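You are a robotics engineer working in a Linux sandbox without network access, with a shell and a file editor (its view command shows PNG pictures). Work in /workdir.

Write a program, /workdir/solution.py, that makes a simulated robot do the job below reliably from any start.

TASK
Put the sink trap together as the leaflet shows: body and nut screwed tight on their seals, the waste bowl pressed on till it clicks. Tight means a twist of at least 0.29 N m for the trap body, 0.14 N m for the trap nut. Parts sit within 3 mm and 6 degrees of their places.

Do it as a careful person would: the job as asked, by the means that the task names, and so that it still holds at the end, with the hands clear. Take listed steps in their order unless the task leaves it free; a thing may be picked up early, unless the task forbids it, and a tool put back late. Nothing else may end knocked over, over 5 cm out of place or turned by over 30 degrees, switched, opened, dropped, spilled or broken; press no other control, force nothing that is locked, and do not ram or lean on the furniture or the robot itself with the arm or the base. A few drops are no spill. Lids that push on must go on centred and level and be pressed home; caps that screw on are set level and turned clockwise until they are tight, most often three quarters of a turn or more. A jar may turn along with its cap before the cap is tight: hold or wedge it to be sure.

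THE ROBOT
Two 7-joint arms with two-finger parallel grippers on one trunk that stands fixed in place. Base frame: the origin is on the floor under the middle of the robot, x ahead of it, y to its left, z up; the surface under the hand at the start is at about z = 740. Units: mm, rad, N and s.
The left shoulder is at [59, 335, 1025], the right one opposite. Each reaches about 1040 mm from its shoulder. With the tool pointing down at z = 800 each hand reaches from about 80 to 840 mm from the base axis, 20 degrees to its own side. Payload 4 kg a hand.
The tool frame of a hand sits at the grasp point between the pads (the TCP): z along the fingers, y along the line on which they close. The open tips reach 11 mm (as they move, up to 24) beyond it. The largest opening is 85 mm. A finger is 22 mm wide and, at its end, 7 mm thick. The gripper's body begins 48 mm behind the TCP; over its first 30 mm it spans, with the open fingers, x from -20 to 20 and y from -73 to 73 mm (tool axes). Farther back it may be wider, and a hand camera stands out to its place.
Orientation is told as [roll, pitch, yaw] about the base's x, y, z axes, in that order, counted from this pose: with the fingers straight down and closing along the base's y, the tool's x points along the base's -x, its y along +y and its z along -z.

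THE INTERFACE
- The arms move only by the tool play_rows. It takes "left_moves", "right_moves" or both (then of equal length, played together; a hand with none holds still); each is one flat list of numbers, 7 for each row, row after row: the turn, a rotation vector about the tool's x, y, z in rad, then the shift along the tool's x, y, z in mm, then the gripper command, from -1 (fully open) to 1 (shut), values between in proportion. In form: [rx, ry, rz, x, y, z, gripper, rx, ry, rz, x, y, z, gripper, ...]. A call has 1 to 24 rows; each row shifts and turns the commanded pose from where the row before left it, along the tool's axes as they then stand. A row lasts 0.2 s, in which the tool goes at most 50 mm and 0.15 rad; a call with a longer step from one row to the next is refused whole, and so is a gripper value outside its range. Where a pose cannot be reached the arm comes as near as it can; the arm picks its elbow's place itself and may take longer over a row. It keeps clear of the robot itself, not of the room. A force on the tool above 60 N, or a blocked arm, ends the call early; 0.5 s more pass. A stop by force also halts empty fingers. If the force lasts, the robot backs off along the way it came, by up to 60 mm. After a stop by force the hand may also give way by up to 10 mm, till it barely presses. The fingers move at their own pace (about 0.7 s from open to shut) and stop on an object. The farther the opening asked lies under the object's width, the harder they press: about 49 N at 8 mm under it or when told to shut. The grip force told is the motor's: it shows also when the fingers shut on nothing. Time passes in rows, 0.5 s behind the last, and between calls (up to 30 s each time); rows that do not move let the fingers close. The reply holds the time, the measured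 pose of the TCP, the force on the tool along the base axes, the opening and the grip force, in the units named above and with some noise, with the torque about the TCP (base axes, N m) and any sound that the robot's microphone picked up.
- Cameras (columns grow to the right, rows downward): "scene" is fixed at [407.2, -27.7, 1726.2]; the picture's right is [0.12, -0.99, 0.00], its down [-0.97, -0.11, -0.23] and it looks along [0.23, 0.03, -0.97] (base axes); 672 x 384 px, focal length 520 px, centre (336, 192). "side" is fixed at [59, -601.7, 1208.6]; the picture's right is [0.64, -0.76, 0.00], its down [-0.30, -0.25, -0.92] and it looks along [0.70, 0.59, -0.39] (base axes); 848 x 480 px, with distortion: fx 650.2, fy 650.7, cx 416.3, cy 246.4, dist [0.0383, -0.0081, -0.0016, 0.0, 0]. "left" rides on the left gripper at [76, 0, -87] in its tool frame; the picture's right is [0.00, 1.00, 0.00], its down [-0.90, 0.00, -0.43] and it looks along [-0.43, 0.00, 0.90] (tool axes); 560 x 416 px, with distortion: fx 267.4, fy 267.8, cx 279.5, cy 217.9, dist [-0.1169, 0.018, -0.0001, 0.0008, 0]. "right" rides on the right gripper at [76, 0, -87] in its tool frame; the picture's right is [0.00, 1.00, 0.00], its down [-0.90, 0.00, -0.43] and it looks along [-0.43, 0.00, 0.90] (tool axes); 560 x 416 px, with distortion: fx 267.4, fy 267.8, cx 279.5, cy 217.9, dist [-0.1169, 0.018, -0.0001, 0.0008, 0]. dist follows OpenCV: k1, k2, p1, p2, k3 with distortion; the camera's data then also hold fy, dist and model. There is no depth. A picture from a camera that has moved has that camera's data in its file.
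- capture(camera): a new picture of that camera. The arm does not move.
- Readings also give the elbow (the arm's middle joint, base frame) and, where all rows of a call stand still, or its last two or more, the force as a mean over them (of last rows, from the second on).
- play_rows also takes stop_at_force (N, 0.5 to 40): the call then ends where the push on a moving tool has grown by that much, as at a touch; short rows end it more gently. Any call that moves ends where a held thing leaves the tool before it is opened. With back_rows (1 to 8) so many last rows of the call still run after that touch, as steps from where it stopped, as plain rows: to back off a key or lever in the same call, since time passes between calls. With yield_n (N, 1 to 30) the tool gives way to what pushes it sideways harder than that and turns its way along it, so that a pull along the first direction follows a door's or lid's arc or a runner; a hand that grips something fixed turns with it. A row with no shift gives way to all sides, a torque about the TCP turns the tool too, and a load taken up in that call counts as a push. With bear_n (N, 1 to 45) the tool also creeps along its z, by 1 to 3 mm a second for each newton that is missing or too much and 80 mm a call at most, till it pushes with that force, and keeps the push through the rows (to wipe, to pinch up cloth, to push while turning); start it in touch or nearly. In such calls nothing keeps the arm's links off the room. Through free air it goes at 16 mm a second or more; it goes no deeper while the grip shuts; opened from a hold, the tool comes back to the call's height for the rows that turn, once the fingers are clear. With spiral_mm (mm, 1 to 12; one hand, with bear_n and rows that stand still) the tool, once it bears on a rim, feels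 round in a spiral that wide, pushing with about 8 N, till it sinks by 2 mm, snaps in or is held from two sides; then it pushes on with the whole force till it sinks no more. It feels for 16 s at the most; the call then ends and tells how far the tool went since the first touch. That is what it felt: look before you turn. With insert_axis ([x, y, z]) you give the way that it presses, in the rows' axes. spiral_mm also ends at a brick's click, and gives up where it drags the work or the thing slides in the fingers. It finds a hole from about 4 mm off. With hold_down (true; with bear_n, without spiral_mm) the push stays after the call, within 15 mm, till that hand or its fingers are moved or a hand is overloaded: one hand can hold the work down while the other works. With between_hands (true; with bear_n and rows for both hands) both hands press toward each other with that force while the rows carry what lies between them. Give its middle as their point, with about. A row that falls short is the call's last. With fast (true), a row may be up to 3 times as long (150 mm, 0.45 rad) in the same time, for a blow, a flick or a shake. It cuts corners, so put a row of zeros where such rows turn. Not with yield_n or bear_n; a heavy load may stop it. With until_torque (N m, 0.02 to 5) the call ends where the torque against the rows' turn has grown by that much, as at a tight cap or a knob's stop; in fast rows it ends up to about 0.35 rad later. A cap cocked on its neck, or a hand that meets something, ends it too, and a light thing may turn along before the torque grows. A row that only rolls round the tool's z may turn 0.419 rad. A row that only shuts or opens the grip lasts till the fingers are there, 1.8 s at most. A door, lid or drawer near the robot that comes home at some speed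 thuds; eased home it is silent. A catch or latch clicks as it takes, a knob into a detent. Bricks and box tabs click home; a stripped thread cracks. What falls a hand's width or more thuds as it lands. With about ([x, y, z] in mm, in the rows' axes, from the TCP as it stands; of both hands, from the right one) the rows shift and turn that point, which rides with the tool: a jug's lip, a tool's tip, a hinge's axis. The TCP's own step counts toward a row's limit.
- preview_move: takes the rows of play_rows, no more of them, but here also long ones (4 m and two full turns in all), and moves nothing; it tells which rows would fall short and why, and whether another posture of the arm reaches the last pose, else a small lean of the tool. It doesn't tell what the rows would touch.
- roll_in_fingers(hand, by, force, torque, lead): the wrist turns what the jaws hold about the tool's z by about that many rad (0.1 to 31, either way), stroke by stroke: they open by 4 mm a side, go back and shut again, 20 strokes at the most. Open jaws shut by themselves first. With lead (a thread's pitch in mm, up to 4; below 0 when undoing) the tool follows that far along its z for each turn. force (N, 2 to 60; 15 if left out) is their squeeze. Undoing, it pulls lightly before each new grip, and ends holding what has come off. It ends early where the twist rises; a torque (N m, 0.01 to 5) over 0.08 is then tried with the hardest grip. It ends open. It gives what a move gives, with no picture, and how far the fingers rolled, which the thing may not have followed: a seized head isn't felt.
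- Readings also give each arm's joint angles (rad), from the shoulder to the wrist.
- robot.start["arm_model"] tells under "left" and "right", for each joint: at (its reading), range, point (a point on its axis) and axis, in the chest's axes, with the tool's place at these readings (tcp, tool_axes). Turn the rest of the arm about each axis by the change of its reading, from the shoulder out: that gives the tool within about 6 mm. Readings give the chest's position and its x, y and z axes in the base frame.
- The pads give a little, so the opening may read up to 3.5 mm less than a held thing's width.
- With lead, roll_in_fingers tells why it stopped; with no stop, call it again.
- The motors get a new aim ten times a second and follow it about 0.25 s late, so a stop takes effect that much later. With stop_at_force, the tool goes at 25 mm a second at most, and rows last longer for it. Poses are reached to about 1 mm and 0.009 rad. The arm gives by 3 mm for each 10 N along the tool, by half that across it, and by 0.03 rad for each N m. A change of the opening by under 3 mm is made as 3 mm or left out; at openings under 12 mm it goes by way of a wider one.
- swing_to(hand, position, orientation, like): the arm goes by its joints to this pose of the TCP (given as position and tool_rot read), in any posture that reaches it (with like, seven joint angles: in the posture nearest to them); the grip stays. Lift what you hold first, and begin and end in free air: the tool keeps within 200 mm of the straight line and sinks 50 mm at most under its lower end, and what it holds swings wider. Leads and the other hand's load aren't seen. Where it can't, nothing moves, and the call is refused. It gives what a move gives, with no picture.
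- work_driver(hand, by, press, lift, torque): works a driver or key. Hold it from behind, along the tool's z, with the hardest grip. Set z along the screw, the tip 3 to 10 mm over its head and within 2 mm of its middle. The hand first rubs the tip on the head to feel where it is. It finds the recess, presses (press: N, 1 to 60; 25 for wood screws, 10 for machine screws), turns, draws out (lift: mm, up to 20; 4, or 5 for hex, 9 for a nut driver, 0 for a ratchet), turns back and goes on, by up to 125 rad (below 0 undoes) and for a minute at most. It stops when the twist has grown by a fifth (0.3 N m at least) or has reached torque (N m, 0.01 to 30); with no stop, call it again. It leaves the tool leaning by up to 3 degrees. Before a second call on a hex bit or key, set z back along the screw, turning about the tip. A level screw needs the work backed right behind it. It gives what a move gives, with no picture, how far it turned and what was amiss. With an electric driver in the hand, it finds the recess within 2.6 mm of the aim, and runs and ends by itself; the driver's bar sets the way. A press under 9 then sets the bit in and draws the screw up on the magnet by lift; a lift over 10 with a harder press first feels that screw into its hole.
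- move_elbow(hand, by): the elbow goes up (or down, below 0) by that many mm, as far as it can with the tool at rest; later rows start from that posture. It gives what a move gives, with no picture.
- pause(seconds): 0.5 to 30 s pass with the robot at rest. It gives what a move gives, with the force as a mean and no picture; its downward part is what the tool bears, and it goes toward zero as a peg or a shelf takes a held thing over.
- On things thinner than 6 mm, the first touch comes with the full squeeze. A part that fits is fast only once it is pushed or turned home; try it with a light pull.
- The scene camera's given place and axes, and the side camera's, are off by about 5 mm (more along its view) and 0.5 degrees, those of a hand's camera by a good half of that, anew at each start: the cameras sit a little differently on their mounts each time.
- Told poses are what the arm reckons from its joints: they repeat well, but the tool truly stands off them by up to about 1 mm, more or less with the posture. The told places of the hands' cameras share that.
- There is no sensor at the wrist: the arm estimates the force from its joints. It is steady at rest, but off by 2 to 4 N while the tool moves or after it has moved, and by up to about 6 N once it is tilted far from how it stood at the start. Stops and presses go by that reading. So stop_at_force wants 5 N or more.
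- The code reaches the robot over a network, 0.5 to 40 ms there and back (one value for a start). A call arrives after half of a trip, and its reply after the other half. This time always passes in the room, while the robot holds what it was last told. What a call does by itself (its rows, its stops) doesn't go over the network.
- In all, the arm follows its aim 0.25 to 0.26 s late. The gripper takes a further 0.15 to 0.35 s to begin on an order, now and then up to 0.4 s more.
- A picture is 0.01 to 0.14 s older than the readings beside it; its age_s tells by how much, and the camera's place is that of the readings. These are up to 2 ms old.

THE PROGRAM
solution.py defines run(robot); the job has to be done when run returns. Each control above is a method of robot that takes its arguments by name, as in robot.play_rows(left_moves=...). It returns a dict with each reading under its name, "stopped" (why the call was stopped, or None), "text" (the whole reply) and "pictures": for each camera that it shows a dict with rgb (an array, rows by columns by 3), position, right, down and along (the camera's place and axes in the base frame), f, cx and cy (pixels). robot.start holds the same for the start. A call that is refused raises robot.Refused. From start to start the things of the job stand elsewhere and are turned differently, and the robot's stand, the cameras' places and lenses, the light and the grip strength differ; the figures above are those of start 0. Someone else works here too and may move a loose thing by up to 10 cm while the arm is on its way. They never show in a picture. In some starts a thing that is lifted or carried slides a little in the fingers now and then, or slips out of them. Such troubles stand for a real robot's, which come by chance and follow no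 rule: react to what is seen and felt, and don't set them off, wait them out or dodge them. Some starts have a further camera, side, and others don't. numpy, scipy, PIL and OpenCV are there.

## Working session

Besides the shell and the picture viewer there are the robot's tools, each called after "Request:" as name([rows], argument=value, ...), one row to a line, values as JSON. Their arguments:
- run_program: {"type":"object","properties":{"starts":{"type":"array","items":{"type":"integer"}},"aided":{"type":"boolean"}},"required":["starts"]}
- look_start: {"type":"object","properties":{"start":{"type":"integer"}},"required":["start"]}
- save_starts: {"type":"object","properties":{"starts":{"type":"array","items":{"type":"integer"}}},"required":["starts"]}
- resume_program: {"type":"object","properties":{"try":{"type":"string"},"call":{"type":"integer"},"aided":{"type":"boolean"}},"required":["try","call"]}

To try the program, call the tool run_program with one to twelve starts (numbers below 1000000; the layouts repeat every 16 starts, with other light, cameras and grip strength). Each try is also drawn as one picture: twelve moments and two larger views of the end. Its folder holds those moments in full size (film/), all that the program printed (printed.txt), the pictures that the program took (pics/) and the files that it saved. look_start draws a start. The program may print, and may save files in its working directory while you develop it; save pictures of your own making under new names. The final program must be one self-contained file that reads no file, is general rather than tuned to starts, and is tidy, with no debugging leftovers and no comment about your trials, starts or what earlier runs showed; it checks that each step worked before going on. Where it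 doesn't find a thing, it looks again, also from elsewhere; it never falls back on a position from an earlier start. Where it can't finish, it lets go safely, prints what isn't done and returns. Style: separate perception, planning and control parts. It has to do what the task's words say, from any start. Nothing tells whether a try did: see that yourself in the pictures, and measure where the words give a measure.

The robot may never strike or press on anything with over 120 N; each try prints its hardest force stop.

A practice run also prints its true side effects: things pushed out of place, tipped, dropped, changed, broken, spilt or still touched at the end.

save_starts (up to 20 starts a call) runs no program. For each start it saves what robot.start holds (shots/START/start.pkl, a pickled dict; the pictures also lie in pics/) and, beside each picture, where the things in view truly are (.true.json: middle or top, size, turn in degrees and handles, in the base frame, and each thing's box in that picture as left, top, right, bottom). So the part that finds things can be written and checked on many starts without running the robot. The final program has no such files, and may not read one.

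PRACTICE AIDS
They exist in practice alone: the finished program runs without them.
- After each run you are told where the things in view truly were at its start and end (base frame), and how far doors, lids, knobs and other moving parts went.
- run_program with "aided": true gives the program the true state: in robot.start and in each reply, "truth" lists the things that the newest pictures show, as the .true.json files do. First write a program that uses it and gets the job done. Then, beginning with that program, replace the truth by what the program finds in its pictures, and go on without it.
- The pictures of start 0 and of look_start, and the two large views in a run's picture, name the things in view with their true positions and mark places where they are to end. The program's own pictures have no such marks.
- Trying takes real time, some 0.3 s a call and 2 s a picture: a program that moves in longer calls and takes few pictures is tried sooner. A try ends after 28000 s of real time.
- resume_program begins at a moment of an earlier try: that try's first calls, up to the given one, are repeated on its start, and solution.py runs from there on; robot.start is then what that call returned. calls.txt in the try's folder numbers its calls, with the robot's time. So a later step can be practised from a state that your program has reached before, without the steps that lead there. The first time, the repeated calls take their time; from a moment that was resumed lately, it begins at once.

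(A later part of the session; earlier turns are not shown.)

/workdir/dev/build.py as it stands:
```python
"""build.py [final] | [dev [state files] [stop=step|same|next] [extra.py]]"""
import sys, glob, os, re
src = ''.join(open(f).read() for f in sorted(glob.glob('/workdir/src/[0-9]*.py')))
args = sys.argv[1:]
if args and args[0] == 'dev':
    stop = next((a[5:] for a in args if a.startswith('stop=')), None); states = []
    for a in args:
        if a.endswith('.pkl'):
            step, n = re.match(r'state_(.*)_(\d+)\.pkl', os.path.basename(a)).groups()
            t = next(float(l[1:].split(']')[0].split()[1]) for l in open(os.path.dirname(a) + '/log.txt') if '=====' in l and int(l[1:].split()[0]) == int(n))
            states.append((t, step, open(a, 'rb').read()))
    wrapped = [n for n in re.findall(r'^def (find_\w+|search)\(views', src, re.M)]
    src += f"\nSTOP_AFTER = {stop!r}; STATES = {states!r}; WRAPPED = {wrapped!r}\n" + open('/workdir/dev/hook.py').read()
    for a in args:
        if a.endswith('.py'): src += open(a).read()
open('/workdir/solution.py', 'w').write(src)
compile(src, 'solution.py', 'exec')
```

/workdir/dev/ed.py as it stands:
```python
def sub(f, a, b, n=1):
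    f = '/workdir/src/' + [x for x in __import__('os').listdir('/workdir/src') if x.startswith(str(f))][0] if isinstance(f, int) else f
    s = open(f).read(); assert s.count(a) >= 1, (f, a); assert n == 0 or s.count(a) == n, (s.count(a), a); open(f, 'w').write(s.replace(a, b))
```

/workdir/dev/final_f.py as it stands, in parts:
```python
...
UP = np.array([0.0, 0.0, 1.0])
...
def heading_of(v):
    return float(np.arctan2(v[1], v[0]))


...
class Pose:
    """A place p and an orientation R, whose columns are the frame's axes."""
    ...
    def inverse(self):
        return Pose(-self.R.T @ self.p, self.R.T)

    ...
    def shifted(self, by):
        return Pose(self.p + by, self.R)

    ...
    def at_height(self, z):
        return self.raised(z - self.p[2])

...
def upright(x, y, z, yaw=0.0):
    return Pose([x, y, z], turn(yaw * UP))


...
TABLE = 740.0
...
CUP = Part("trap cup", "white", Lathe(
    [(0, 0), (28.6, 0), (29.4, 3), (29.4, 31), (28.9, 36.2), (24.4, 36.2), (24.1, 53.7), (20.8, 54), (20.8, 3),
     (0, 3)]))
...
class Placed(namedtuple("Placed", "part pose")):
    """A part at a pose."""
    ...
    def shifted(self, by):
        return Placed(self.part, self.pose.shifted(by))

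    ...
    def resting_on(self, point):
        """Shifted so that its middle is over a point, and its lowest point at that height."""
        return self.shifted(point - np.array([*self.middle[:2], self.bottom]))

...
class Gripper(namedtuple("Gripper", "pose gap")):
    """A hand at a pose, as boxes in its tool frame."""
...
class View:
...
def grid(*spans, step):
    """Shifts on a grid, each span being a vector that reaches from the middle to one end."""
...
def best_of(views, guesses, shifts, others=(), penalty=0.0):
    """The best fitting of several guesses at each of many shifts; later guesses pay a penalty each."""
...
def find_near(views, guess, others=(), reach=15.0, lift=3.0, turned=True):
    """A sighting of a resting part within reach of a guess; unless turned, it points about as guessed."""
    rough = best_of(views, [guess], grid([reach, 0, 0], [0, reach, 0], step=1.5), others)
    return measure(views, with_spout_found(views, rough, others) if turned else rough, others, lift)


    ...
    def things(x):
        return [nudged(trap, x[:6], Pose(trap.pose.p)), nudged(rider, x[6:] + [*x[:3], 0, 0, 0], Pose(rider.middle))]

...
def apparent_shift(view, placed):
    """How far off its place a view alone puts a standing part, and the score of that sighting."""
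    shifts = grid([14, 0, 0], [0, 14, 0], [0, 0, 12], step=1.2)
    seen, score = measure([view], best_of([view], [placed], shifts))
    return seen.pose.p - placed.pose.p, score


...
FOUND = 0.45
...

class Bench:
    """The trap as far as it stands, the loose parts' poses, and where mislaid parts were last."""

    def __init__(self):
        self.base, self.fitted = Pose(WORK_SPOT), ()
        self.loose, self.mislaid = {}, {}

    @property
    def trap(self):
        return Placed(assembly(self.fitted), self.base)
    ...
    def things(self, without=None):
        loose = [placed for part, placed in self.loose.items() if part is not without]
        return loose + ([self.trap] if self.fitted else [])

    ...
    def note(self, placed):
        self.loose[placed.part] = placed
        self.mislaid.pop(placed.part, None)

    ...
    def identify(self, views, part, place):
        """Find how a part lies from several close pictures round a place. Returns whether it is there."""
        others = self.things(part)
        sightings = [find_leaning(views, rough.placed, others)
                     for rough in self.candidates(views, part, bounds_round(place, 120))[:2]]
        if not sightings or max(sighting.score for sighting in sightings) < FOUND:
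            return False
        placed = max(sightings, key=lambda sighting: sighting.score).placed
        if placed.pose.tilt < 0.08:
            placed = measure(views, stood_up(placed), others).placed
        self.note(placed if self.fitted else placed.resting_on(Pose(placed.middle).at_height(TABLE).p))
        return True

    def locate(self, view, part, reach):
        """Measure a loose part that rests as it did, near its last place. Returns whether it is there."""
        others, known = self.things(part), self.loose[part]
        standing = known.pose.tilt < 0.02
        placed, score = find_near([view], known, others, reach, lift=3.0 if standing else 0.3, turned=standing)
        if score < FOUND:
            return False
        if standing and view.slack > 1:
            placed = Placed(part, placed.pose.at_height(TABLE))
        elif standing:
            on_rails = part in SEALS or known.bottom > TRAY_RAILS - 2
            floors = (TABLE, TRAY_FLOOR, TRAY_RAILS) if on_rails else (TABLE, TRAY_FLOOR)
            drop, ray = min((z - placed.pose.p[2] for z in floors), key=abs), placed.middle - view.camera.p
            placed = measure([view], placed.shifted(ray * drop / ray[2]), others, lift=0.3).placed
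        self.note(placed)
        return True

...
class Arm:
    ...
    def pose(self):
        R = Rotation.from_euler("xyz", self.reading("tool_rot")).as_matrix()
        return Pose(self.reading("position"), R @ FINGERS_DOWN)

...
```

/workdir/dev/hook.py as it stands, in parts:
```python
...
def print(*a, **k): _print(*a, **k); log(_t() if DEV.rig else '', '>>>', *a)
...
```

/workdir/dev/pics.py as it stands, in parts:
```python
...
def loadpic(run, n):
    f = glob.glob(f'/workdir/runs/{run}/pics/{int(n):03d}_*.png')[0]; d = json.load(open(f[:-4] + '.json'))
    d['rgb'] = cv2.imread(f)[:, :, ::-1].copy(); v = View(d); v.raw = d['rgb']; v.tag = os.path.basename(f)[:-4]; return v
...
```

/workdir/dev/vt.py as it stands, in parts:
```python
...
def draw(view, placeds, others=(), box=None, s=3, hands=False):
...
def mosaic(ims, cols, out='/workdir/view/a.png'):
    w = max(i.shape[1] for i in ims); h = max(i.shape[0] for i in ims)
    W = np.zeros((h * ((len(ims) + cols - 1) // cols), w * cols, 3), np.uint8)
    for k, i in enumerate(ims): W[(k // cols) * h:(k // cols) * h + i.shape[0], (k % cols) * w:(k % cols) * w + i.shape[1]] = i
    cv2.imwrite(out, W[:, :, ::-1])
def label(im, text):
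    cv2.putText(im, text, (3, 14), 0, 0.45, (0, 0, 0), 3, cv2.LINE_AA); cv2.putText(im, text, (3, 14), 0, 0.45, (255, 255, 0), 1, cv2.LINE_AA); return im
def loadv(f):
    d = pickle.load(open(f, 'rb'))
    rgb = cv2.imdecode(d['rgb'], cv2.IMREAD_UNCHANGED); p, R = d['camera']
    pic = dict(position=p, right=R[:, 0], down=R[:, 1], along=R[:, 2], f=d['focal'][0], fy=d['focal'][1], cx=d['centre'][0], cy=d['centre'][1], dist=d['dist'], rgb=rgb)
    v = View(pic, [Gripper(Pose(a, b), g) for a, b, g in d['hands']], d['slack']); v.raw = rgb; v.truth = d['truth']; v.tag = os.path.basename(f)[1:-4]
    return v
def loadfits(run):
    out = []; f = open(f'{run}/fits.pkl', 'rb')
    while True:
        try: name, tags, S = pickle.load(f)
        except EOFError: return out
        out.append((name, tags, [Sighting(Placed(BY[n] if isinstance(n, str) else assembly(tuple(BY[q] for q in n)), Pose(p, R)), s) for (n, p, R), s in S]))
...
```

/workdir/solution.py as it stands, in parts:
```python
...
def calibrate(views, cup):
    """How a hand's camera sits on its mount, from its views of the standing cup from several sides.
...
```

Request:
run_program(starts=[148,149,150,151,152,153,154,155,156,157,158,159])

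```text
start 148: the program ran to its end; ended at 902 s after 534 calls; force stops 0; side effects: none; picture: runs/098_start148/film.png
truly, at the start (base frame, mm): trap cup middle [622.0, 25.0, 767.0], turned -168.0 degrees; cup seal middle [619.0, 204.0, 754.0], turned -77.0 degrees; dip pipe middle [720.0, 213.0, 794.0], turned -77.0 degrees; pipe seal middle [597.0, 297.0, 755.0], turned -77.0 degrees; waste strainer middle [686.0, -174.0, 752.0], turned -91.0 degrees; waste stopper middle [589.0, -267.0, 760.0], turned -91.0 degrees; trap body middle [691.0, 303.0, 781.0], turned -77.0 degrees; trap nut middle [590.0, -171.0, 755.0], turned -91.0 degrees; waste bowl middle [685.0, -266.0, 765.0], turned -91.0 degrees; parts tray middle [655.0, 261.0, 746.0], turned -77.0 degrees; parts tray middle [638.0, -219.0, 746.0], turned -91.0 degrees
truly, at the end (base frame, mm): trap cup middle [420.0, -2.0, 767.0], turned 179.0 degrees; cup seal middle [421.0, -2.0, 779.0], turned -91.0 degrees; dip pipe middle [420.0, -2.0, 861.0], turned -70.0 degrees; pipe seal middle [421.0, -2.0, 858.0], turned -70.0 degrees; waste strainer middle [421.0, -2.0, 932.0], turned -91.0 degrees; waste stopper middle [421.0, -1.0, 942.0], turned -91.0 degrees; trap body middle [420.0, -16.0, 818.0], turned -92.0 degrees; trap nut middle [420.0, -2.0, 854.0], turned -98.0 degrees; waste bowl middle [420.0, -2.0, 916.0], turned -91.0 degrees; parts tray middle [638.0, -220.0, 746.0], turned -91.0 degrees; parts tray middle [655.0, 261.0, 746.0], turned -77.0 degrees
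The trap body is tight: 0.57 N m.
The trap nut is tight: 0.45 N m.
The trap is put together.

start 149: the program ran to its end; ended at 923 s after 545 calls; force stops 0; side effects: none; picture: runs/098_start149/film.png
truly, at the start (base frame, mm): trap cup middle [596.0, -35.0, 767.0], turned -6.0 degrees; cup seal middle [600.0, 167.0, 754.0], turned -86.0 degrees; dip pipe middle [700.0, 161.0, 794.0], turned -86.0 degrees; pipe seal middle [592.0, 263.0, 755.0], turned -86.0 degrees; waste strainer middle [687.0, -201.0, 752.0], turned -90.0 degrees; waste stopper middle [590.0, -295.0, 760.0], turned -90.0 degrees; trap body middle [685.0, 255.0, 781.0], turned -86.0 degrees; trap nut middle [591.0, -199.0, 755.0], turned -90.0 degrees; waste bowl middle [686.0, -293.0, 765.0], turned -90.0 degrees; parts tray middle [644.0, 219.0, 746.0], turned -86.0 degrees; parts tray middle [639.0, -247.0, 746.0], turned -90.0 degrees
truly, at the end (base frame, mm): trap cup middle [422.0, 1.0, 767.0], turned -11.0 degrees; cup seal middle [422.0, 2.0, 779.0], turned -89.0 degrees; dip pipe middle [422.0, 2.0, 861.0], turned -86.0 degrees; pipe seal middle [422.0, 1.0, 858.0], turned -89.0 degrees; waste strainer middle [422.0, 2.0, 932.0], turned -87.0 degrees; waste stopper middle [422.0, 3.0, 942.0], turned -90.0 degrees; trap body middle [422.0, -12.0, 818.0], turned -88.0 degrees; trap nut middle [422.0, 1.0, 854.0], turned -90.0 degrees; waste bowl middle [422.0, 2.0, 916.0], turned -91.0 degrees; parts tray middle [639.0, -247.0, 746.0], turned -90.0 degrees; parts tray middle [644.0, 219.0, 746.0], turned -86.0 degrees
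The trap body is tight: 0.57 N m.
fit pipe seal: the pipe seal slipped out of the fingers
fit nut: the trap nut is no longer where it was
The trap nut is tight: 0.46 N m.
The trap is put together.

start 150: the program ran to its end; ended at 970 s after 571 calls; force stops 0; side effects: none; picture: runs/098_start150/film.png
truly, at the start (base frame, mm): trap cup middle [566.0, -140.0, 767.0], turned -15.0 degrees; cup seal middle [618.0, 75.0, 754.0], turned -78.0 degrees; dip pipe middle [719.0, 83.0, 794.0], turned -78.0 degrees; pipe seal middle [597.0, 169.0, 755.0], turned -78.0 degrees; waste strainer middle [687.0, -304.0, 752.0], turned -81.0 degrees; waste stopper middle [607.0, -412.0, 760.0], turned -81.0 degrees; trap body middle [690.0, 173.0, 781.0], turned -78.0 degrees; trap nut middle [592.0, -317.0, 755.0], turned -81.0 degrees; waste bowl middle [701.0, -395.0, 765.0], turned -81.0 degrees; parts tray middle [654.0, 132.0, 746.0], turned -78.0 degrees; parts tray middle [647.0, -357.0, 746.0], turned -81.0 degrees
truly, at the end (base frame, mm): trap cup middle [423.0, 2.0, 767.0], turned -120.0 degrees; cup seal middle [422.0, 3.0, 779.0], turned -92.0 degrees; dip pipe middle [423.0, 2.0, 861.0], turned -87.0 degrees; pipe seal middle [423.0, 2.0, 858.0], turned -87.0 degrees; waste strainer middle [423.0, 2.0, 932.0], turned -81.0 degrees; waste stopper middle [424.0, 2.0, 943.0], turned -79.0 degrees; trap body middle [422.0, -11.0, 818.0], turned -93.0 degrees; trap nut middle [423.0, 2.0, 854.0], turned -116.0 degrees; waste bowl middle [423.0, 2.0, 916.0], turned -79.0 degrees; parts tray middle [647.0, -357.0, 746.0], turned -81.0 degrees; parts tray middle [655.0, 132.0, 746.0], turned -78.0 degrees
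set out cup: the trap cup is no longer where it was
The trap body is tight: 0.53 N m.
fit nut: the trap nut is no longer where it was
The trap nut is tight: 0.54 N m.
fit stopper: the waste stopper slipped out of the fingers
The trap is put together.

start 151: the program ran to its end; ended at 922 s after 532 calls; force stops 0; side effects: none; picture: runs/098_start151/film.png
truly, at the start (base frame, mm): trap cup middle [543.0, 25.0, 767.0], turned -78.0 degrees; cup seal middle [598.0, 173.0, 754.0], turned -105.0 degrees; dip pipe middle [691.0, 134.0, 794.0], turned -105.0 degrees; pipe seal middle [622.0, 266.0, 755.0], turned -105.0 degrees; waste strainer middle [683.0, -179.0, 752.0], turned -90.0 degrees; waste stopper middle [587.0, -273.0, 760.0], turned -90.0 degrees; trap body middle [707.0, 228.0, 781.0], turned -105.0 degrees; trap nut middle [587.0, -177.0, 755.0], turned -90.0 degrees; waste bowl middle [683.0, -271.0, 765.0], turned -90.0 degrees; parts tray middle [635.0, -225.0, 746.0], turned -90.0 degrees; parts tray middle [656.0, 208.0, 746.0], turned -105.0 degrees; leaflet middle [895.0, -51.0, 873.0], turned -89.0 degrees
truly, at the end (base frame, mm): trap cup middle [420.0, -1.0, 767.0], turned -62.0 degrees; cup seal middle [421.0, -1.0, 779.0], turned -88.0 degrees; dip pipe middle [420.0, -1.0, 861.0], turned -109.0 degrees; pipe seal middle [420.0, -1.0, 858.0], turned -112.0 degrees; waste strainer middle [420.0, -1.0, 932.0], turned -90.0 degrees; waste stopper middle [421.0, 0.0, 942.0], turned -101.0 degrees; trap body middle [420.0, -14.0, 818.0], turned -90.0 degrees; trap nut middle [420.0, -1.0, 854.0], turned -85.0 degrees; waste bowl middle [420.0, -1.0, 916.0], turned -90.0 degrees; parts tray middle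 [635.0, -225.0, 746.0], turned -90.0 degrees; parts tray middle [657.0, 207.0, 746.0], turned -105.0 degrees
The trap body is tight: 0.54 N m.
The trap nut is tight: 0.42 N m.
fit stopper: the waste stopper does not sit in the fingers as it should
The trap is put together.

start 152: the program ran to its end; ended at 857 s after 499 calls; force stops 0; side effects: none; picture: runs/098_start152/film.png
truly, at the start (base frame, mm): trap cup middle [632.0, -28.0, 767.0], turned -149.0 degrees; cup seal middle [571.0, 190.0, 754.0], turned -109.0 degrees; dip pipe middle [662.0, 145.0, 794.0], turned -109.0 degrees; pipe seal middle [602.0, 281.0, 755.0], turned -109.0 degrees; waste strainer middle [678.0, -196.0, 752.0], turned -85.0 degrees; waste stopper middle [590.0, -297.0, 760.0], turned -85.0 degrees; trap body middle [684.0, 237.0, 781.0], turned -109.0 degrees; trap nut middle [582.0, -201.0, 755.0], turned -85.0 degrees; waste bowl middle [686.0, -287.0, 765.0], turned -85.0 degrees; parts tray middle [634.0, -245.0, 746.0], turned -85.0 degrees; parts tray middle [632.0, 220.0, 746.0], turned -109.0 degrees
truly, at the end (base frame, mm): trap cup middle [420.0, -3.0, 767.0], turned -126.0 degrees; cup seal middle [420.0, -4.0, 779.0], turned -85.0 degrees; dip pipe middle [420.0, -3.0, 861.0], turned -109.0 degrees; pipe seal middle [420.0, -3.0, 858.0], turned -110.0 degrees; waste strainer middle [420.0, -3.0, 932.0], turned -85.0 degrees; waste stopper middle [420.0, -2.0, 942.0], turned -85.0 degrees; trap body middle [420.0, -17.0, 818.0], turned -89.0 degrees; trap nut middle [420.0, -3.0, 854.0], turned -95.0 degrees; waste bowl middle [420.0, -3.0, 916.0], turned -86.0 degrees; parts tray middle [633.0, 220.0, 746.0], turned -109.0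 degrees; parts tray middle [634.0, -245.0, 746.0], turned -86.0 degrees
The trap body is tight: 0.56 N m.
The trap nut is tight: 0.48 N m.
The trap is put together.

start 153: the program ran to its end; ended at 872 s after 511 calls; force stops 0; side effects: none; picture: runs/098_start153/film.png
truly, at the start (base frame, mm): trap cup middle [587.0, 71.0, 767.0], turned 73.0 degrees; cup seal middle [547.0, 267.0, 754.0], turned -77.0 degrees; dip pipe middle [648.0, 276.0, 794.0], turned -77.0 degrees; pipe seal middle [526.0, 361.0, 755.0], turned -77.0 degrees; waste strainer middle [636.0, -116.0, 752.0], turned -97.0 degrees; waste stopper middle [529.0, -198.0, 760.0], turned -97.0 degrees; trap body middle [619.0, 366.0, 781.0], turned -77.0 degrees; trap nut middle [541.0, -102.0, 755.0], turned -97.0 degrees; waste bowl middle [625.0, -208.0, 765.0], turned -97.0 degrees; parts tray middle [583.0, 325.0, 746.0], turned -77.0 degrees; parts tray middle [583.0, -156.0, 746.0], turned -97.0 degrees; leaflet middle [848.0, 158.0, 873.0], turned -83.0 degrees
truly, at the end (base frame, mm): trap cup middle [423.0, 4.0, 767.0], turned 53.0 degrees; cup seal middle [423.0, 4.0, 779.0], turned -97.0 degrees; dip pipe middle [423.0, 4.0, 861.0], turned -90.0 degrees; pipe seal middle [423.0, 3.0, 858.0], turned -88.0 degrees; waste strainer middle [424.0, 3.0, 932.0], turned -98.0 degrees; waste stopper middle [425.0, 4.0, 942.0], turned -97.0 degrees; trap body middle [420.0, -10.0, 818.0], turned -101.0 degrees; trap nut middle [423.0, 4.0, 854.0], turned -110.0 degrees; waste bowl middle [423.0, 4.0, 916.0], turned -98.0 degrees; parts tray middle [583.0, 325.0, 746.0], turned -77.0 degrees; parts tray middle [583.0, -156.0, 746.0], turned -97.0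 degrees; leaflet middle [848.0, 158.0, 873.0], turned -83.0 degrees
The trap body is tight: 0.54 N m.
The trap nut is tight: 0.46 N m.
The trap is put together.

start 154: the program ran to its end; ended at 874 s after 487 calls; force stops 0; side effects: none; picture: runs/098_start154/film.png
truly, at the start (base frame, mm): trap cup middle [583.0, 48.0, 767.0], turned 84.0 degrees; cup seal middle [600.0, 189.0, 754.0], turned -98.0 degrees; dip pipe middle [697.0, 161.0, 794.0], turned -98.0 degrees; pipe seal middle [614.0, 284.0, 755.0], turned -98.0 degrees; waste strainer middle [682.0, -200.0, 752.0], turned -84.0 degrees; waste stopper middle [597.0, -304.0, 760.0], turned -84.0 degrees; trap body middle [703.0, 255.0, 781.0], turned -98.0 degrees; trap nut middle [587.0, -208.0, 755.0], turned -84.0 degrees; waste bowl middle [693.0, -291.0, 765.0], turned -84.0 degrees; parts tray middle [655.0, 229.0, 746.0], turned -98.0 degrees; parts tray middle [640.0, -251.0, 746.0], turned -84.0 degrees
truly, at the end (base frame, mm): trap cup middle [421.0, 0.0, 767.0], turned 98.0 degrees; cup seal middle [422.0, -1.0, 779.0], turned -87.0 degrees; dip pipe middle [421.0, 0.0, 861.0], turned -98.0 degrees; pipe seal middle [422.0, 0.0, 858.0], turned -100.0 degrees; waste strainer middle [422.0, 1.0, 932.0], turned -83.0 degrees; waste stopper middle [423.0, 2.0, 942.0], turned -83.0 degrees; trap body middle [422.0, -14.0, 818.0], turned -87.0 degrees; trap nut middle [421.0, 0.0, 854.0], turned -86.0 degrees; waste bowl middle [421.0, 1.0, 916.0], turned -81.0 degrees; parts tray middle [640.0, -250.0, 746.0], turned -84.0 degrees; parts tray middle [655.0, 230.0, 746.0], turned -98.0 degrees
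The trap body is tight: 0.59 N m.
The trap nut is tight: 0.43 N m.
The trap is put together.

start 155: the program ran to its end; ended at 896 s after 525 calls; force stops 0; side effects: none; picture: runs/098_start155/film.png
truly, at the start (base frame, mm): trap cup middle [652.0, 49.0, 767.0], turned -21.0 degrees; cup seal middle [647.0, 170.0, 754.0], turned -95.0 degrees; dip pipe middle [745.0, 147.0, 794.0], turned -95.0 degrees; pipe seal middle [655.0, 265.0, 755.0], turned -95.0 degrees; waste strainer middle [738.0, -168.0, 752.0], turned -84.0 degrees; waste stopper middle [652.0, -271.0, 760.0], turned -84.0 degrees; trap body middle [746.0, 242.0, 781.0], turned -95.0 degrees; trap nut middle [642.0, -175.0, 755.0], turned -84.0 degrees; waste bowl middle [747.0, -259.0, 765.0], turned -84.0 degrees; parts tray middle [695.0, -218.0, 746.0], turned -84.0 degrees; parts tray middle [699.0, 213.0, 746.0], turned -95.0 degrees
truly, at the end (base frame, mm): trap cup middle [425.0, -3.0, 767.0], turned -15.0 degrees; cup seal middle [425.0, -3.0, 779.0], turned -90.0 degrees; dip pipe middle [425.0, -2.0, 861.0], turned -95.0 degrees; pipe seal middle [425.0, -3.0, 858.0], turned -97.0 degrees; waste strainer middle [425.0, -2.0, 932.0], turned -84.0 degrees; waste stopper middle [426.0, -1.0, 943.0], turned -84.0 degrees; trap body middle [424.0, -16.0, 818.0], turned -91.0 degrees; trap nut middle [425.0, -3.0, 854.0], turned -87.0 degrees; waste bowl middle [425.0, -2.0, 916.0], turned -81.0 degrees; parts tray middle [695.0, -218.0, 746.0], turned -84.0 degrees; parts tray middle [699.0, 213.0, 746.0], turned -95.0 degrees
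The trap body is tight: 0.59 N m.
The trap nut is tight: 0.36 N m.
fit bowl: the waste bowl is no longer where it was
The trap is put together.

start 156: the program ran to its end; ended at 870 s after 498 calls; force stops 0; side effects: none; picture: runs/098_start156/film.png
truly, at the start (base frame, mm): trap cup middle [613.0, 17.0, 767.0], turned 59.0 degrees; cup seal middle [576.0, 193.0, 754.0], turned -109.0 degrees; dip pipe middle [666.0, 146.0, 794.0], turned -109.0 degrees; pipe seal middle [608.0, 283.0, 755.0], turned -109.0 degrees; waste strainer middle [693.0, -211.0, 752.0], turned -103.0 degrees; waste stopper middle [579.0, -282.0, 760.0], turned -103.0 degrees; trap body middle [690.0, 238.0, 781.0], turned -109.0 degrees; trap nut middle [600.0, -188.0, 755.0], turned -103.0 degrees; waste bowl middle [673.0, -301.0, 765.0], turned -103.0 degrees; parts tray middle [637.0, -245.0, 746.0], turned -103.0 degrees; parts tray middle [638.0, 222.0, 746.0], turned -109.0 degrees
truly, at the end (base frame, mm): trap cup middle [421.0, -1.0, 767.0], turned 79.0 degrees; cup seal middle [421.0, -1.0, 779.0], turned -87.0 degrees; dip pipe middle [421.0, 0.0, 861.0], turned -105.0 degrees; pipe seal middle [421.0, -1.0, 858.0], turned -108.0 degrees; waste strainer middle [422.0, 0.0, 932.0], turned -101.0 degrees; waste stopper middle [422.0, 0.0, 942.0], turned -103.0 degrees; trap body middle [421.0, -14.0, 818.0], turned -89.0 degrees; trap nut middle [421.0, -1.0, 854.0], turned -103.0 degrees; waste bowl middle [421.0, 0.0, 916.0], turned -101.0 degrees; parts tray middle [637.0, -245.0, 746.0], turned -103.0 degrees; parts tray middle [638.0, 222.0, 746.0], turned -109.0 degrees
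The trap body is tight: 0.61 N m.
The trap nut is tight: 0.35 N m.
The trap is put together.

start 157: the program ran to its end; ended at 855 s after 496 calls; force stops 0; side effects: none; picture: runs/098_start157/film.png
truly, at the start (base frame, mm): trap cup middle [571.0, 38.0, 767.0], turned -63.0 degrees; cup seal middle [585.0, 184.0, 754.0], turned -87.0 degrees; dip pipe middle [686.0, 176.0, 794.0], turned -87.0 degrees; pipe seal middle [580.0, 280.0, 755.0], turned -87.0 degrees; waste strainer middle [683.0, -179.0, 752.0], turned -90.0 degrees; waste stopper middle [587.0, -273.0, 760.0], turned -90.0 degrees; trap body middle [672.0, 270.0, 781.0], turned -87.0 degrees; trap nut middle [587.0, -177.0, 755.0], turned -90.0 degrees; waste bowl middle [683.0, -271.0, 765.0], turned -90.0 degrees; parts tray middle [630.0, 235.0, 746.0], turned -87.0 degrees; parts tray middle [635.0, -225.0, 746.0], turned -90.0 degrees
truly, at the end (base frame, mm): trap cup middle [420.0, 1.0, 767.0], turned -62.0 degrees; cup seal middle [421.0, 1.0, 779.0], turned -83.0 degrees; dip pipe middle [420.0, 1.0, 861.0], turned -95.0 degrees; pipe seal middle [421.0, 0.0, 858.0], turned -95.0 degrees; waste strainer middle [421.0, 1.0, 932.0], turned -90.0 degrees; waste stopper middle [421.0, 2.0, 942.0], turned -90.0 degrees; trap body middle [420.0, -13.0, 818.0], turned -89.0 degrees; trap nut middle [420.0, 1.0, 854.0], turned -90.0 degrees; waste bowl middle [420.0, 1.0, 916.0], turned -90.0 degrees; parts tray middle [630.0, 235.0, 746.0], turned -87.0 degrees; parts tray middle [635.0, -225.0, 746.0], turned -90.0 degrees
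The trap body is tight: 0.73 N m.
The trap nut is tight: 0.34 N m.
The trap is put together.

start 158: the program ran to its end; ended at 292 s after 157 calls; force stops 0; side effects: none; picture: runs/098_start158/film.png
truly, at the start (base frame, mm): trap cup middle [617.0, 65.0, 767.0], turned -12.0 degrees; cup seal middle [637.0, 273.0, 754.0], turned -105.0 degrees; dip pipe middle [730.0, 235.0, 794.0], turned -105.0 degrees; pipe seal middle [661.0, 366.0, 755.0], turned -105.0 degrees; waste strainer middle [731.0, -65.0, 752.0], turned -80.0 degrees; waste stopper middle [654.0, -175.0, 760.0], turned -80.0 degrees; trap body middle [746.0, 328.0, 781.0], turned -105.0 degrees; trap nut middle [636.0, -80.0, 755.0], turned -80.0 degrees; waste bowl middle [748.0, -155.0, 765.0], turned -80.0 degrees; parts tray middle [696.0, 308.0, 746.0], turned -105.0 degrees; parts tray middle [692.0, -119.0, 746.0], turned -80.0 degrees
truly, at the end (base frame, mm): trap cup middle [670.0, 123.0, 767.0], turned -14.0 degrees; cup seal middle [637.0, 273.0, 754.0], turned -105.0 degrees; dip pipe middle [730.0, 235.0, 794.0], turned -105.0 degrees; pipe seal middle [661.0, 366.0, 755.0], turned -105.0 degrees; waste strainer middle [731.0, -65.0, 752.0], turned -80.0 degrees; waste stopper middle [654.0, -175.0, 760.0], turned -80.0 degrees; trap body middle [746.0, 328.0, 781.0], turned -105.0 degrees; trap nut middle [636.0, -80.0, 755.0], turned -80.0 degrees; waste bowl middle [748.0, -155.0, 765.0], turned -80.0 degrees; parts tray middle [696.0, 308.0, 746.0], turned -105.0 degrees; parts tray middle [692.0, -119.0, 746.0], turned -80.0 degrees
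set out cup: the trap cup is no longer where it was
set out cup: the trap cup is no longer where it was
set out cup: the trap cup is no longer where it was
set out cup: the trap cup is no longer where it was
set out cup: the trap cup is no longer where it was
set out cup: the trap cup is no longer where it was
set out cup: the trap cup is no longer where it was
set out cup: the trap cup is no longer where it was
Not done: set out cup, match cameras, fit cup seal, fit body, tighten body, turn spout away, fit pipe, fit pipe seal, fit nut, fit bowl, fit strainer, fit stopper, stand clear

start 159: the program ran to its end; ended at 827 s after 473 calls; force stops 0; side effects: none; picture: runs/098_start159/film.png
truly, at the start (base frame, mm): trap cup middle [616.0, -132.0, 767.0], turned 102.0 degrees; cup seal middle [538.0, 93.0, 754.0], turned -109.0 degrees; dip pipe middle [628.0, 47.0, 794.0], turned -109.0 degrees; pipe seal middle [569.0, 183.0, 755.0], turned -109.0 degrees; waste strainer middle [642.0, -299.0, 752.0], turned -85.0 degrees; waste stopper middle [553.0, -401.0, 760.0], turned -85.0 degrees; trap body middle [651.0, 139.0, 781.0], turned -109.0 degrees; trap nut middle [546.0, -305.0, 755.0], turned -85.0 degrees; waste bowl middle [649.0, -391.0, 765.0], turned -85.0 degrees; parts tray middle [599.0, 123.0, 746.0], turned -109.0 degrees; parts tray middle [597.0, -349.0, 746.0], turned -85.0 degrees; leaflet middle [855.0, -105.0, 873.0], turned -85.0 degrees
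truly, at the end (base frame, mm): trap cup middle [421.0, -2.0, 767.0], turned 130.0 degrees; cup seal middle [421.0, -1.0, 779.0], turned -80.0 degrees; dip pipe middle [420.0, -2.0, 861.0], turned -109.0 degrees; pipe seal middle [421.0, -3.0, 858.0], turned -112.0 degrees; waste strainer middle [421.0, -2.0, 932.0], turned -85.0 degrees; waste stopper middle [422.0, -1.0, 942.0], turned -85.0 degrees; trap body middle [422.0, -15.0, 818.0], turned -83.0 degrees; trap nut middle [421.0, -2.0, 854.0], turned -84.0 degrees; waste bowl middle [420.0, -2.0, 916.0], turned -86.0 degrees; parts tray middle [597.0, -348.0, 746.0], turned -85.0 degrees; parts tray middle [599.0, 123.0, 746.0], turned -109.0 degrees; leaflet middle [855.0, -105.0, 873.0], turned -85.0 degrees
The trap body is tight: 0.50 N m.
The trap nut is tight: 0.31 N m.
The trap is put together.
```

```bash
cd /workdir; ls runs/098_start158/pics | head -60 | tr '\n' ' '; echo; head -60 runs/098_start158/calls.txt | cut -c1-170
```

```text
000_left.json 000_left.png 000_right.json 000_right.png 000_scene.json 000_scene.png 000_side.json 000_side.png 007_left.json 007_left.png 010_right.json 010_right.png 013_left.json 013_left.png 015_right.json 015_right.png 018_left.json 018_left.png 020_right.json 020_right.png 023_left.json 023_left.png 025_left.json 025_left.png 030_left.json 030_left.png 037_left.json 037_left.png 039_left.json 039_left.png 041_left.json 041_left.png 044_left.json 044_left.png 046_left.json 046_left.png 048_left.json 048_left.png 051_left.json 051_left.png 056_left.json 056_left.png 063_left.json 063_left.png 065_left.json 065_left.png 067_left.json 067_left.png 070_left.json 070_left.png 075_left.json 075_left.png 083_left.json 083_left.png 085_left.json 085_left.png 087_left.json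 087_left.png 090_left.json 090_left.png 
1 1.8 s play_rows
2 2.6 s swing_to
3 5.1 s play_rows
4 6.9 s swing_to
5 8.6 s play_rows
6 8.7 s capture
7 10.4 s play_rows
8 10.4 s capture
9 26.0 s play_rows
10 26.0 s capture
11 27.8 s play_rows
12 27.8 s capture
13 35.2 s play_rows
14 35.2 s capture
15 37.9 s play_rows
16 38.0 s capture
17 47.5 s play_rows
18 47.5 s capture
19 48.3 s play_rows
20 48.3 s capture
21 49.8 s preview_move
22 50.5 s play_rows
23 54.0 s play_rows
24 54.0 s capture
25 55.0 s play_rows
26 56.5 s play_rows
27 57.5 s play_rows
28 58.4 s play_rows
29 59.7 s play_rows
30 59.7 s capture
31 61.5 s play_rows
32 61.5 s capture
33 62.8 s play_rows
34 62.8 s capture
35 70.7 s play_rows
36 70.7 s capture
37 72.5 s play_rows
38 72.5 s capture
39 73.8 s play_rows
40 73.8 s capture
41 80.0 s play_rows
42 80.0 s capture
43 81.6 s preview_move
44 82.4 s play_rows
45 85.9 s play_rows
46 85.9 s capture
47 86.9 s play_rows
48 88.4 s play_rows
49 89.3 s play_rows
50 90.2 s play_rows
51 91.6 s play_rows
52 91.6 s capture
53 93.4 s play_rows
54 93.4 s capture
55 94.8 s play_rows
56 94.8 s capture
57 101.0 s play_rows
58 101.1 s capture
59 102.6 s preview_move
60 106.8 s play_rows
```

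View /workdir/runs/098_start158/film.png

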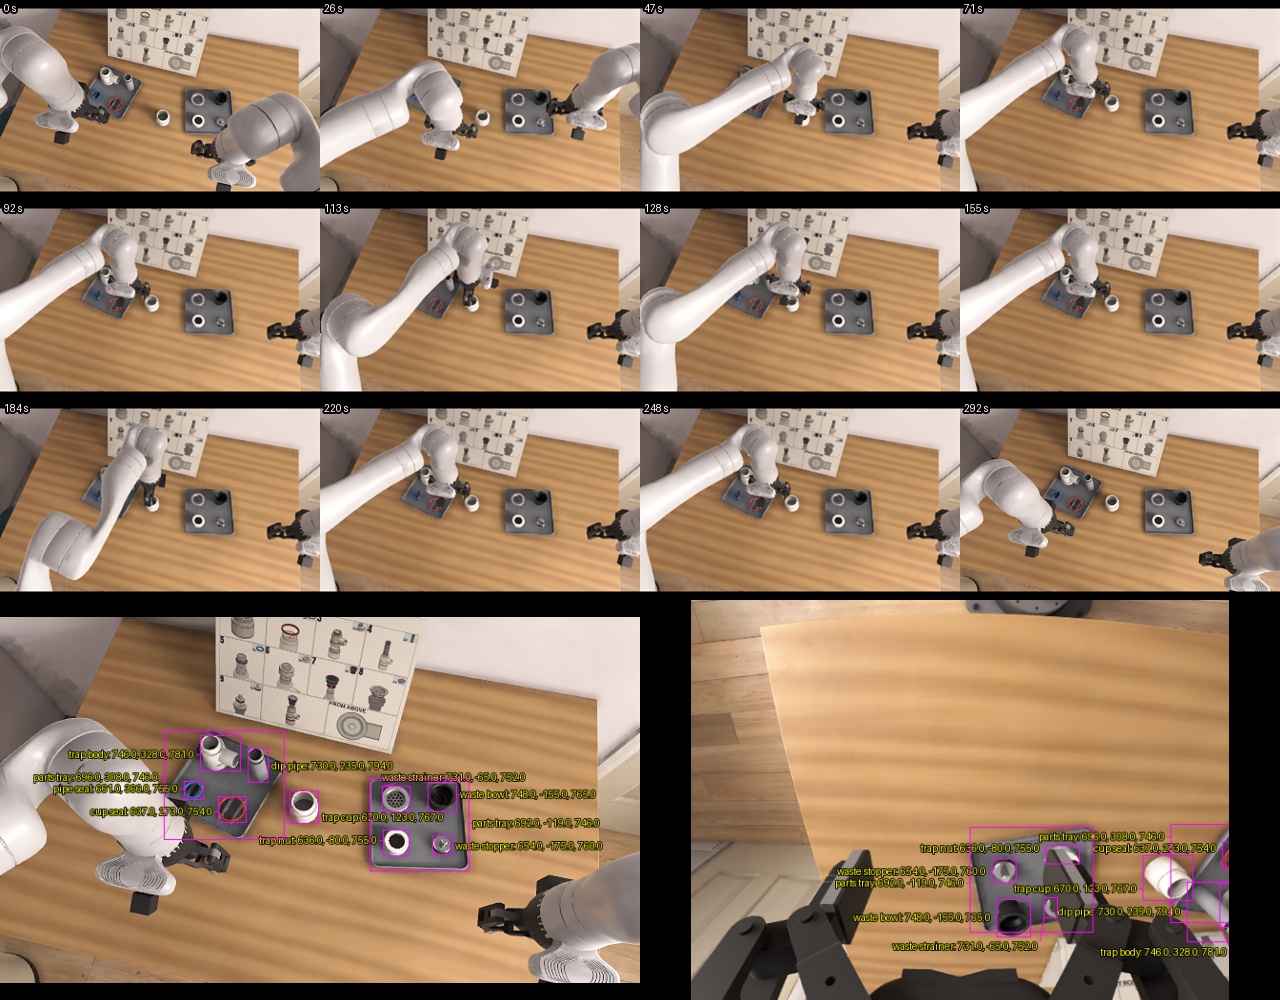

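```bash
cd /workdir; cat runs/098_start158/pics/051_left.json | head -30; cat dev/pics.py | head -30; ls runs/098_start158/pics | grep json | tr '\n' ' '
```

```text
{"position": [591.6, 123.0, 976.7], "right": [0.0008, 1.0, 0.0002], "down": [0.9031, -0.0008, 0.4296], "along": [0.4296, -0.0002, -0.9031], "f": 267.4, "cx": 279.5, "cy": 217.9, "fy": 267.8, "dist": [-0.1169, 0.018, -0.0001, 0.0008, 0], "model": "radial", "age_s": 0.021}"""pics.py run n... : crops of the program's own pictures round the top of the trap"""
exec(open('/workdir/dev/vt.py').read())
def loadpic(run, n):
    f = glob.glob(f'/workdir/runs/{run}/pics/{int(n):03d}_*.png')[0]; d = json.load(open(f[:-4] + '.json'))
    d['rgb'] = cv2.imread(f)[:, :, ::-1].copy(); v = View(d); v.raw = d['rgb']; v.tag = os.path.basename(f)[:-4]; return v
if __name__ == '__main__':
    ims = []; z = 880; r = 60; cols = 6
    for a in sys.argv[1:]:
        if '_' in a: run = a; continue
        if a[0] == 'z': z = float(a[1:]); continue
        if a[0] == 'r': r = float(a[1:]); continue
        v = loadpic(run, a); c = v.project(np.array([420., 0, z]))
        ims.append(label(draw(v, [], box=(c[0] - r, c[1] - r, 2 * r, 2 * r), s=130 / r), run[-3:] + ' ' + v.tag))
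    mosaic(ims, cols)
000_left.json 000_right.json 000_scene.json 000_side.json 007_left.json 010_right.json 013_left.json 015_right.json 018_left.json 020_right.json 023_left.json 025_left.json 030_left.json 037_left.json 039_left.json 041_left.json 044_left.json 046_left.json 048_left.json 051_left.json 056_left.json 063_left.json 065_left.json 067_left.json 070_left.json 075_left.json 083_left.json 085_left.json 087_left.json 090_left.json 096_left.json 105_left.json 107_left.json 109_left.json 112_left.json 119_left.json 129_left.json 131_left.json 133_left.json 136_left.json 140_left.json 147_left.json 149_left.json 151_left.json 153_left.json 158_left.json 165_left.json 167_left.json 169_left.json 171_left.json 177_left.json 
```

```bash
cd /workdir; cat > dev/h6.py <<'EOF'
exec(open('/workdir/dev/pics.py').read().split("if __name__")[0])
run = '098_start158'
cup = Placed(CUP, upright(670, 123, TABLE))
def withhand(v, gap=84):
    cam = Pose([76, 0, -87], np.column_stack([[0, 1, 0], [-0.903, 0, -0.4296], [-0.4296, 0, 0.903]]))
    v.hands = [Gripper(v.camera @ cam.inverse(), gap)]; return v
ims = []
for n in (46, 48, 51, 56, 75, 96, 119, 140, 158, 177):
    v = withhand(loadpic(run, n))
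    d, sc = apparent_shift(v, cup); s = find_near([v], cup, (), 8)
    print(v.tag, v.hands[0].pose.p, 'yaw', round(heading_of(v.hands[0].pose.R[:, 1]) - np.pi / 2, 2), 'apparent', d, round(sc, 2), '| near', s.placed.pose.p, round(s.score, 2))
    ims.append(label(draw(v, [s.placed], s=300), v.tag))
mosaic(ims, 5, '/workdir/dev/out.png')
V = [withhand(loadpic(run, n), 85) for n in (63, 65, 67)]
for n3 in ((44, 46, 48), (63, 65, 67), (83, 85, 87)):
    V = [withhand(loadpic(run, n), 85) for n in n3]
    b = Bench(); print(b.identify(V, CUP, cup.middle), b.loose[CUP].pose.p, np.degrees(b.loose[CUP].pose.tilt))
EOF
python3 dev/h6.py
```

```text
046_left [647.55  52.36 888.25] yaw -0.0 apparent [-1.48 -0.22  7.47] 0.75 | near [669.27 123.26 744.89] 0.75
048_left [667.58 123.23 889.99] yaw -0.0 apparent [-1.9   0.03  7.46] 0.75 | near [668.78 123.03 744.38] 0.74
051_left [667.6  122.95 889.69] yaw -0.0 apparent [-1.94 -0.02  7.6 ] 0.75 | near [668.69 122.99 744.6 ] 0.75
056_left [668.45 123.71 814.14] yaw -0.0 apparent [-1.97 -0.25  7.59] 0.67 | near [669.92 123.24 742.04] 0.43
075_left [668.29 121.94 814.15] yaw -4.68 apparent [ 0.24 -2.28  7.36] 0.71 | near [671.86 124.98 740.55] 0.39
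096_left [668.74 123.18 814.07] yaw -3.08 apparent [ 2.04 -0.21  7.84] 0.66 | near [670.06 123.34 742.38] 0.38
119_left [667.5  123.59 813.39] yaw -1.48 apparent [-0.15  1.46  7.04] 0.57 | near [671.28 121.61 740.91] 0.3
140_left [668.06 123.19 813.43] yaw 0.2 apparent [-1.43 -0.46  7.27] 0.68 | near [669.19 122.55 744.95] 0.68
158_left [668.01 122.82 814.19] yaw -4.49 apparent [ 0.29 -1.82  7.  ] 0.71 | near [671.35 125.9  740.73] 0.36
177_left [667.92 122.93 813.84] yaw -2.89 apparent [ 1.61 -0.01  7.2 ] 0.59 | near [668.88 122.92 741.13] 0.33
True [668.2  122.84 740.  ] 0.00012859996544635802
True [668.11 122.99 740.  ] 0.00011026247826730328
True [668.24 122.97 740.  ] 0.00012647094006420562
```

View /workdir/dev/out.png

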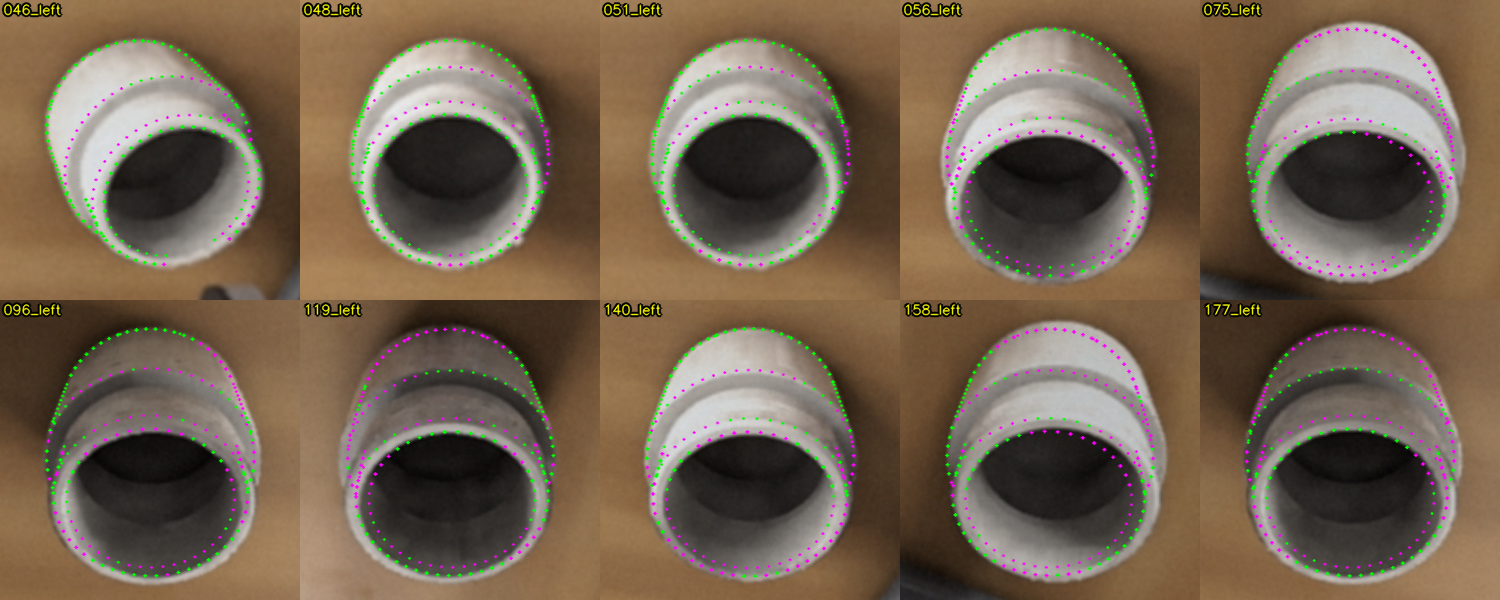

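```bash
cd /workdir; python3 - <<'EOF'
exec(open('/workdir/dev/ed.py').read())
sub(35, '''    """A sighting of a resting part within reach of a guess; unless turned, it points about as guessed."""
    rough = best_of(views, [guess], grid([reach, 0, 0], [0, reach, 0], step=1.5), others)
''', '''    """A sighting of a resting part within reach of a guess, and within about lift of its height.

    Unless turned, it points about as guessed.
    """
    rough = best_of(views, [guess], grid([reach, 0, 0], [0, reach, 0], max(lift - 3, 0) * UP, step=1.5), others)
''')
sub(35, "grid([14, 0, 0], [0, 14, 0], [0, 0, 12], step=1.2)", "grid([14, 0, 0], [0, 14, 0], [0, 0, 15], step=1.2)")
sub(38, '''class Bench:
''', '''def on_table(placed):
    return placed.shifted((TABLE - placed.bottom) * UP)


class Bench:
''')
sub(38, "self.note(placed if self.fitted else placed.resting_on(Pose(placed.middle).at_height(TABLE).p))", "self.note(placed if self.fitted else on_table(placed))")
sub(38, '''        """Measure a loose part that rests as it did, near its last place. Returns whether it is there."""
        others, known = self.things(part), self.loose[part]
        standing = known.pose.tilt < 0.02
        placed, score = find_near([view], known, others, reach, lift=3.0 if standing else 0.3, turned=standing)
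        if score < FOUND:
            return False
        if standing and view.slack > 1:
            placed = Placed(part, placed.pose.at_height(TABLE))
''', '''        """Measure a loose part that rests as it did, near its last place. Returns whether it is there.

        A camera that is not yet calibrated may see it well over or under the table on which it rests.
        """
        others, known = self.things(part), self.loose[part]
        standing, uncalibrated = known.pose.tilt < 0.02, view.slack > 1
        lift = 18.0 if uncalibrated else 3.0 if standing else 0.3
        placed, score = find_near([view], known, others, reach, lift, turned=standing)
        if score < FOUND:
            return False
        if uncalibrated:
            placed = on_table(placed)
''')
EOF
cat > dev/h7.py <<'EOF'
exec(open('/workdir/dev/pics.py').read().split("if __name__")[0])
from multiprocessing import Pool
cam = Pose([76, 0, -87], np.column_stack([[0, 1, 0], [-0.903, 0, -0.4296], [-0.4296, 0, 0.903]]))
cup = Placed(CUP, upright(670, 123, TABLE))
for n in (46, 48, 51, 56, 75, 96, 119, 140, 158, 177):
    v = loadpic('098_start158', n); v.hands = [Gripper(v.camera @ cam.inverse(), 84)]
    b = Bench(); b.note(cup.shifted([-2, 0, 0])); t = time.time(); ok = b.locate(v, CUP, 8 if n > 51 else 20)
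    print(n, ok, b.loose[CUP].pose.p, round(find_near([v], cup, (), 8, 18.0).score, 2), round(time.time() - t, 1))
def one(run):
    out = []
    try: F = loadfits(run)
    except Exception: return out
    for n, t, S in F:
        if n == 'find_near' and len(t) == 1 and S[0].placed.part is CUP and S[0].placed.pose.tilt < 0.02:
            try: v = loadv(f'{run}/v{t[0]}.pkl')
            except Exception: continue
            tc = v.truth.get('trap cup')
            if v.slack > 1 and tc and tc['tilt'] < 1:
                c = Placed(CUP, upright(*tc['centre'][:2], TABLE))
                if np.linalg.norm((S[0].placed.pose.p - c.pose.p)[:2]) > 12: continue
                a, b = (find_near([v], c.shifted([2, -1, 0]), (), 8, lift) for lift in (3.0, 18.0))
                out.append([a.score, b.score, *(a.placed.pose.p - c.pose.p), *(b.placed.pose.p - c.pose.p)])
    return out
runs = sorted(r for r in glob.glob('/workdir/runs/*') if os.path.exists(r + '/fits.pkl') and int(os.path.basename(r)[:3]) >= 35)
with Pool(2) as p: A = np.array([x for o in p.map(one, runs) for x in o])
print(len(A), 'lowest scores old', np.sort(A[:, 0])[:8], 'new', np.sort(A[:, 1])[:8])
print('xy error old', np.percentile(np.hypot(A[:, 2], A[:, 3]), [50, 90, 100]), 'new', np.percentile(np.hypot(A[:, 5], A[:, 6]), [50, 90, 100]), 'z new', np.percentile(A[:, 7], [0, 5, 50, 95, 100]))
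EOF
python3 dev/h7.py
```

```text
46 True [668.66 122.78 740.  ] 0.75 0.4
48 True [668.21 123.03 740.  ] 0.74 0.2
51 True [668.13 123.   740.  ] 0.75 0.2
56 True [668.1  122.76 740.  ] 0.67 0.1
75 True [670.15 120.87 740.  ] 0.71 0.1
96 True [672.13 122.79 740.  ] 0.66 0.1
119 True [669.77 124.55 740.  ] 0.57 0.1
140 True [668.73 122.54 740.  ] 0.68 0.1
158 True [670.22 121.09 740.  ] 0.71 0.1
177 True [671.61 122.99 740.  ] 0.59 0.1
410 lowest scores old [0.36 0.51 0.64 0.64 0.65 0.65 0.66 0.66] new [0.64 0.65 0.65 0.65 0.66 0.66 0.67 0.67]
xy error old [2.68 4.78 6.63] new [2.72 4.64 6.57] z new [-10.92  -7.27  -2.16   2.24   9.79]
```

```bash
cd /workdir; python3 - <<'EOF'
exec(open('/workdir/dev/ed.py').read())
sub(35, "grid([14, 0, 0], [0, 14, 0], [0, 0, 15], step=1.2)", "grid([18, 0, 0], [0, 18, 0], [0, 0, 15], step=1.2)")
EOF
cat > dev/h8.py <<'EOF'
exec(open('/workdir/dev/vt.py').read())
for run, tags in (('096_start8', ('053r', '055r', '057r', '059r')), ('097_start8', ('044l', '046l', '048l', '050l')), ('097_start13', ('044r', '046r', '048r', '050r'))):
    V = [loadv(f'/workdir/runs/{run}/v{t}.pkl') for t in tags]; tc = V[-1].truth['trap cup']
    for off in ([0, 0, 0], [7, -7, 0]):
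        t = time.time(); M, sc = calibrate(V, Placed(CUP, upright(*tc['centre'][:2], TABLE)).shifted(off)); print(run, off, M[:3], round(sc, 2), round(time.time() - t, 1))
EOF
python3 dev/h8.py; python3 dev/build.py && python3 dev/lint.py; cp solution.py dev/final_g.py; cp -r src dev/src_v11
```

```text
096_start8 [0, 0, 0] [ 3.3   4.9  -5.23] 0.73 1.5
096_start8 [7, -7, 0] [ 3.32  4.89 -5.3 ] 0.73 1.3
097_start8 [0, 0, 0] [-2.48  3.52  2.54] 0.7 1.2
097_start8 [7, -7, 0] [-2.48  3.53  2.55] 0.7 1.1
097_start13 [0, 0, 0] [ 0.96 -2.39 -2.17] 0.73 1.3
097_start13 [7, -7, 0] [ 0.81 -2.38 -2.2 ] 0.73 1.1
unused __matmul__
2352 lines
[] []
```

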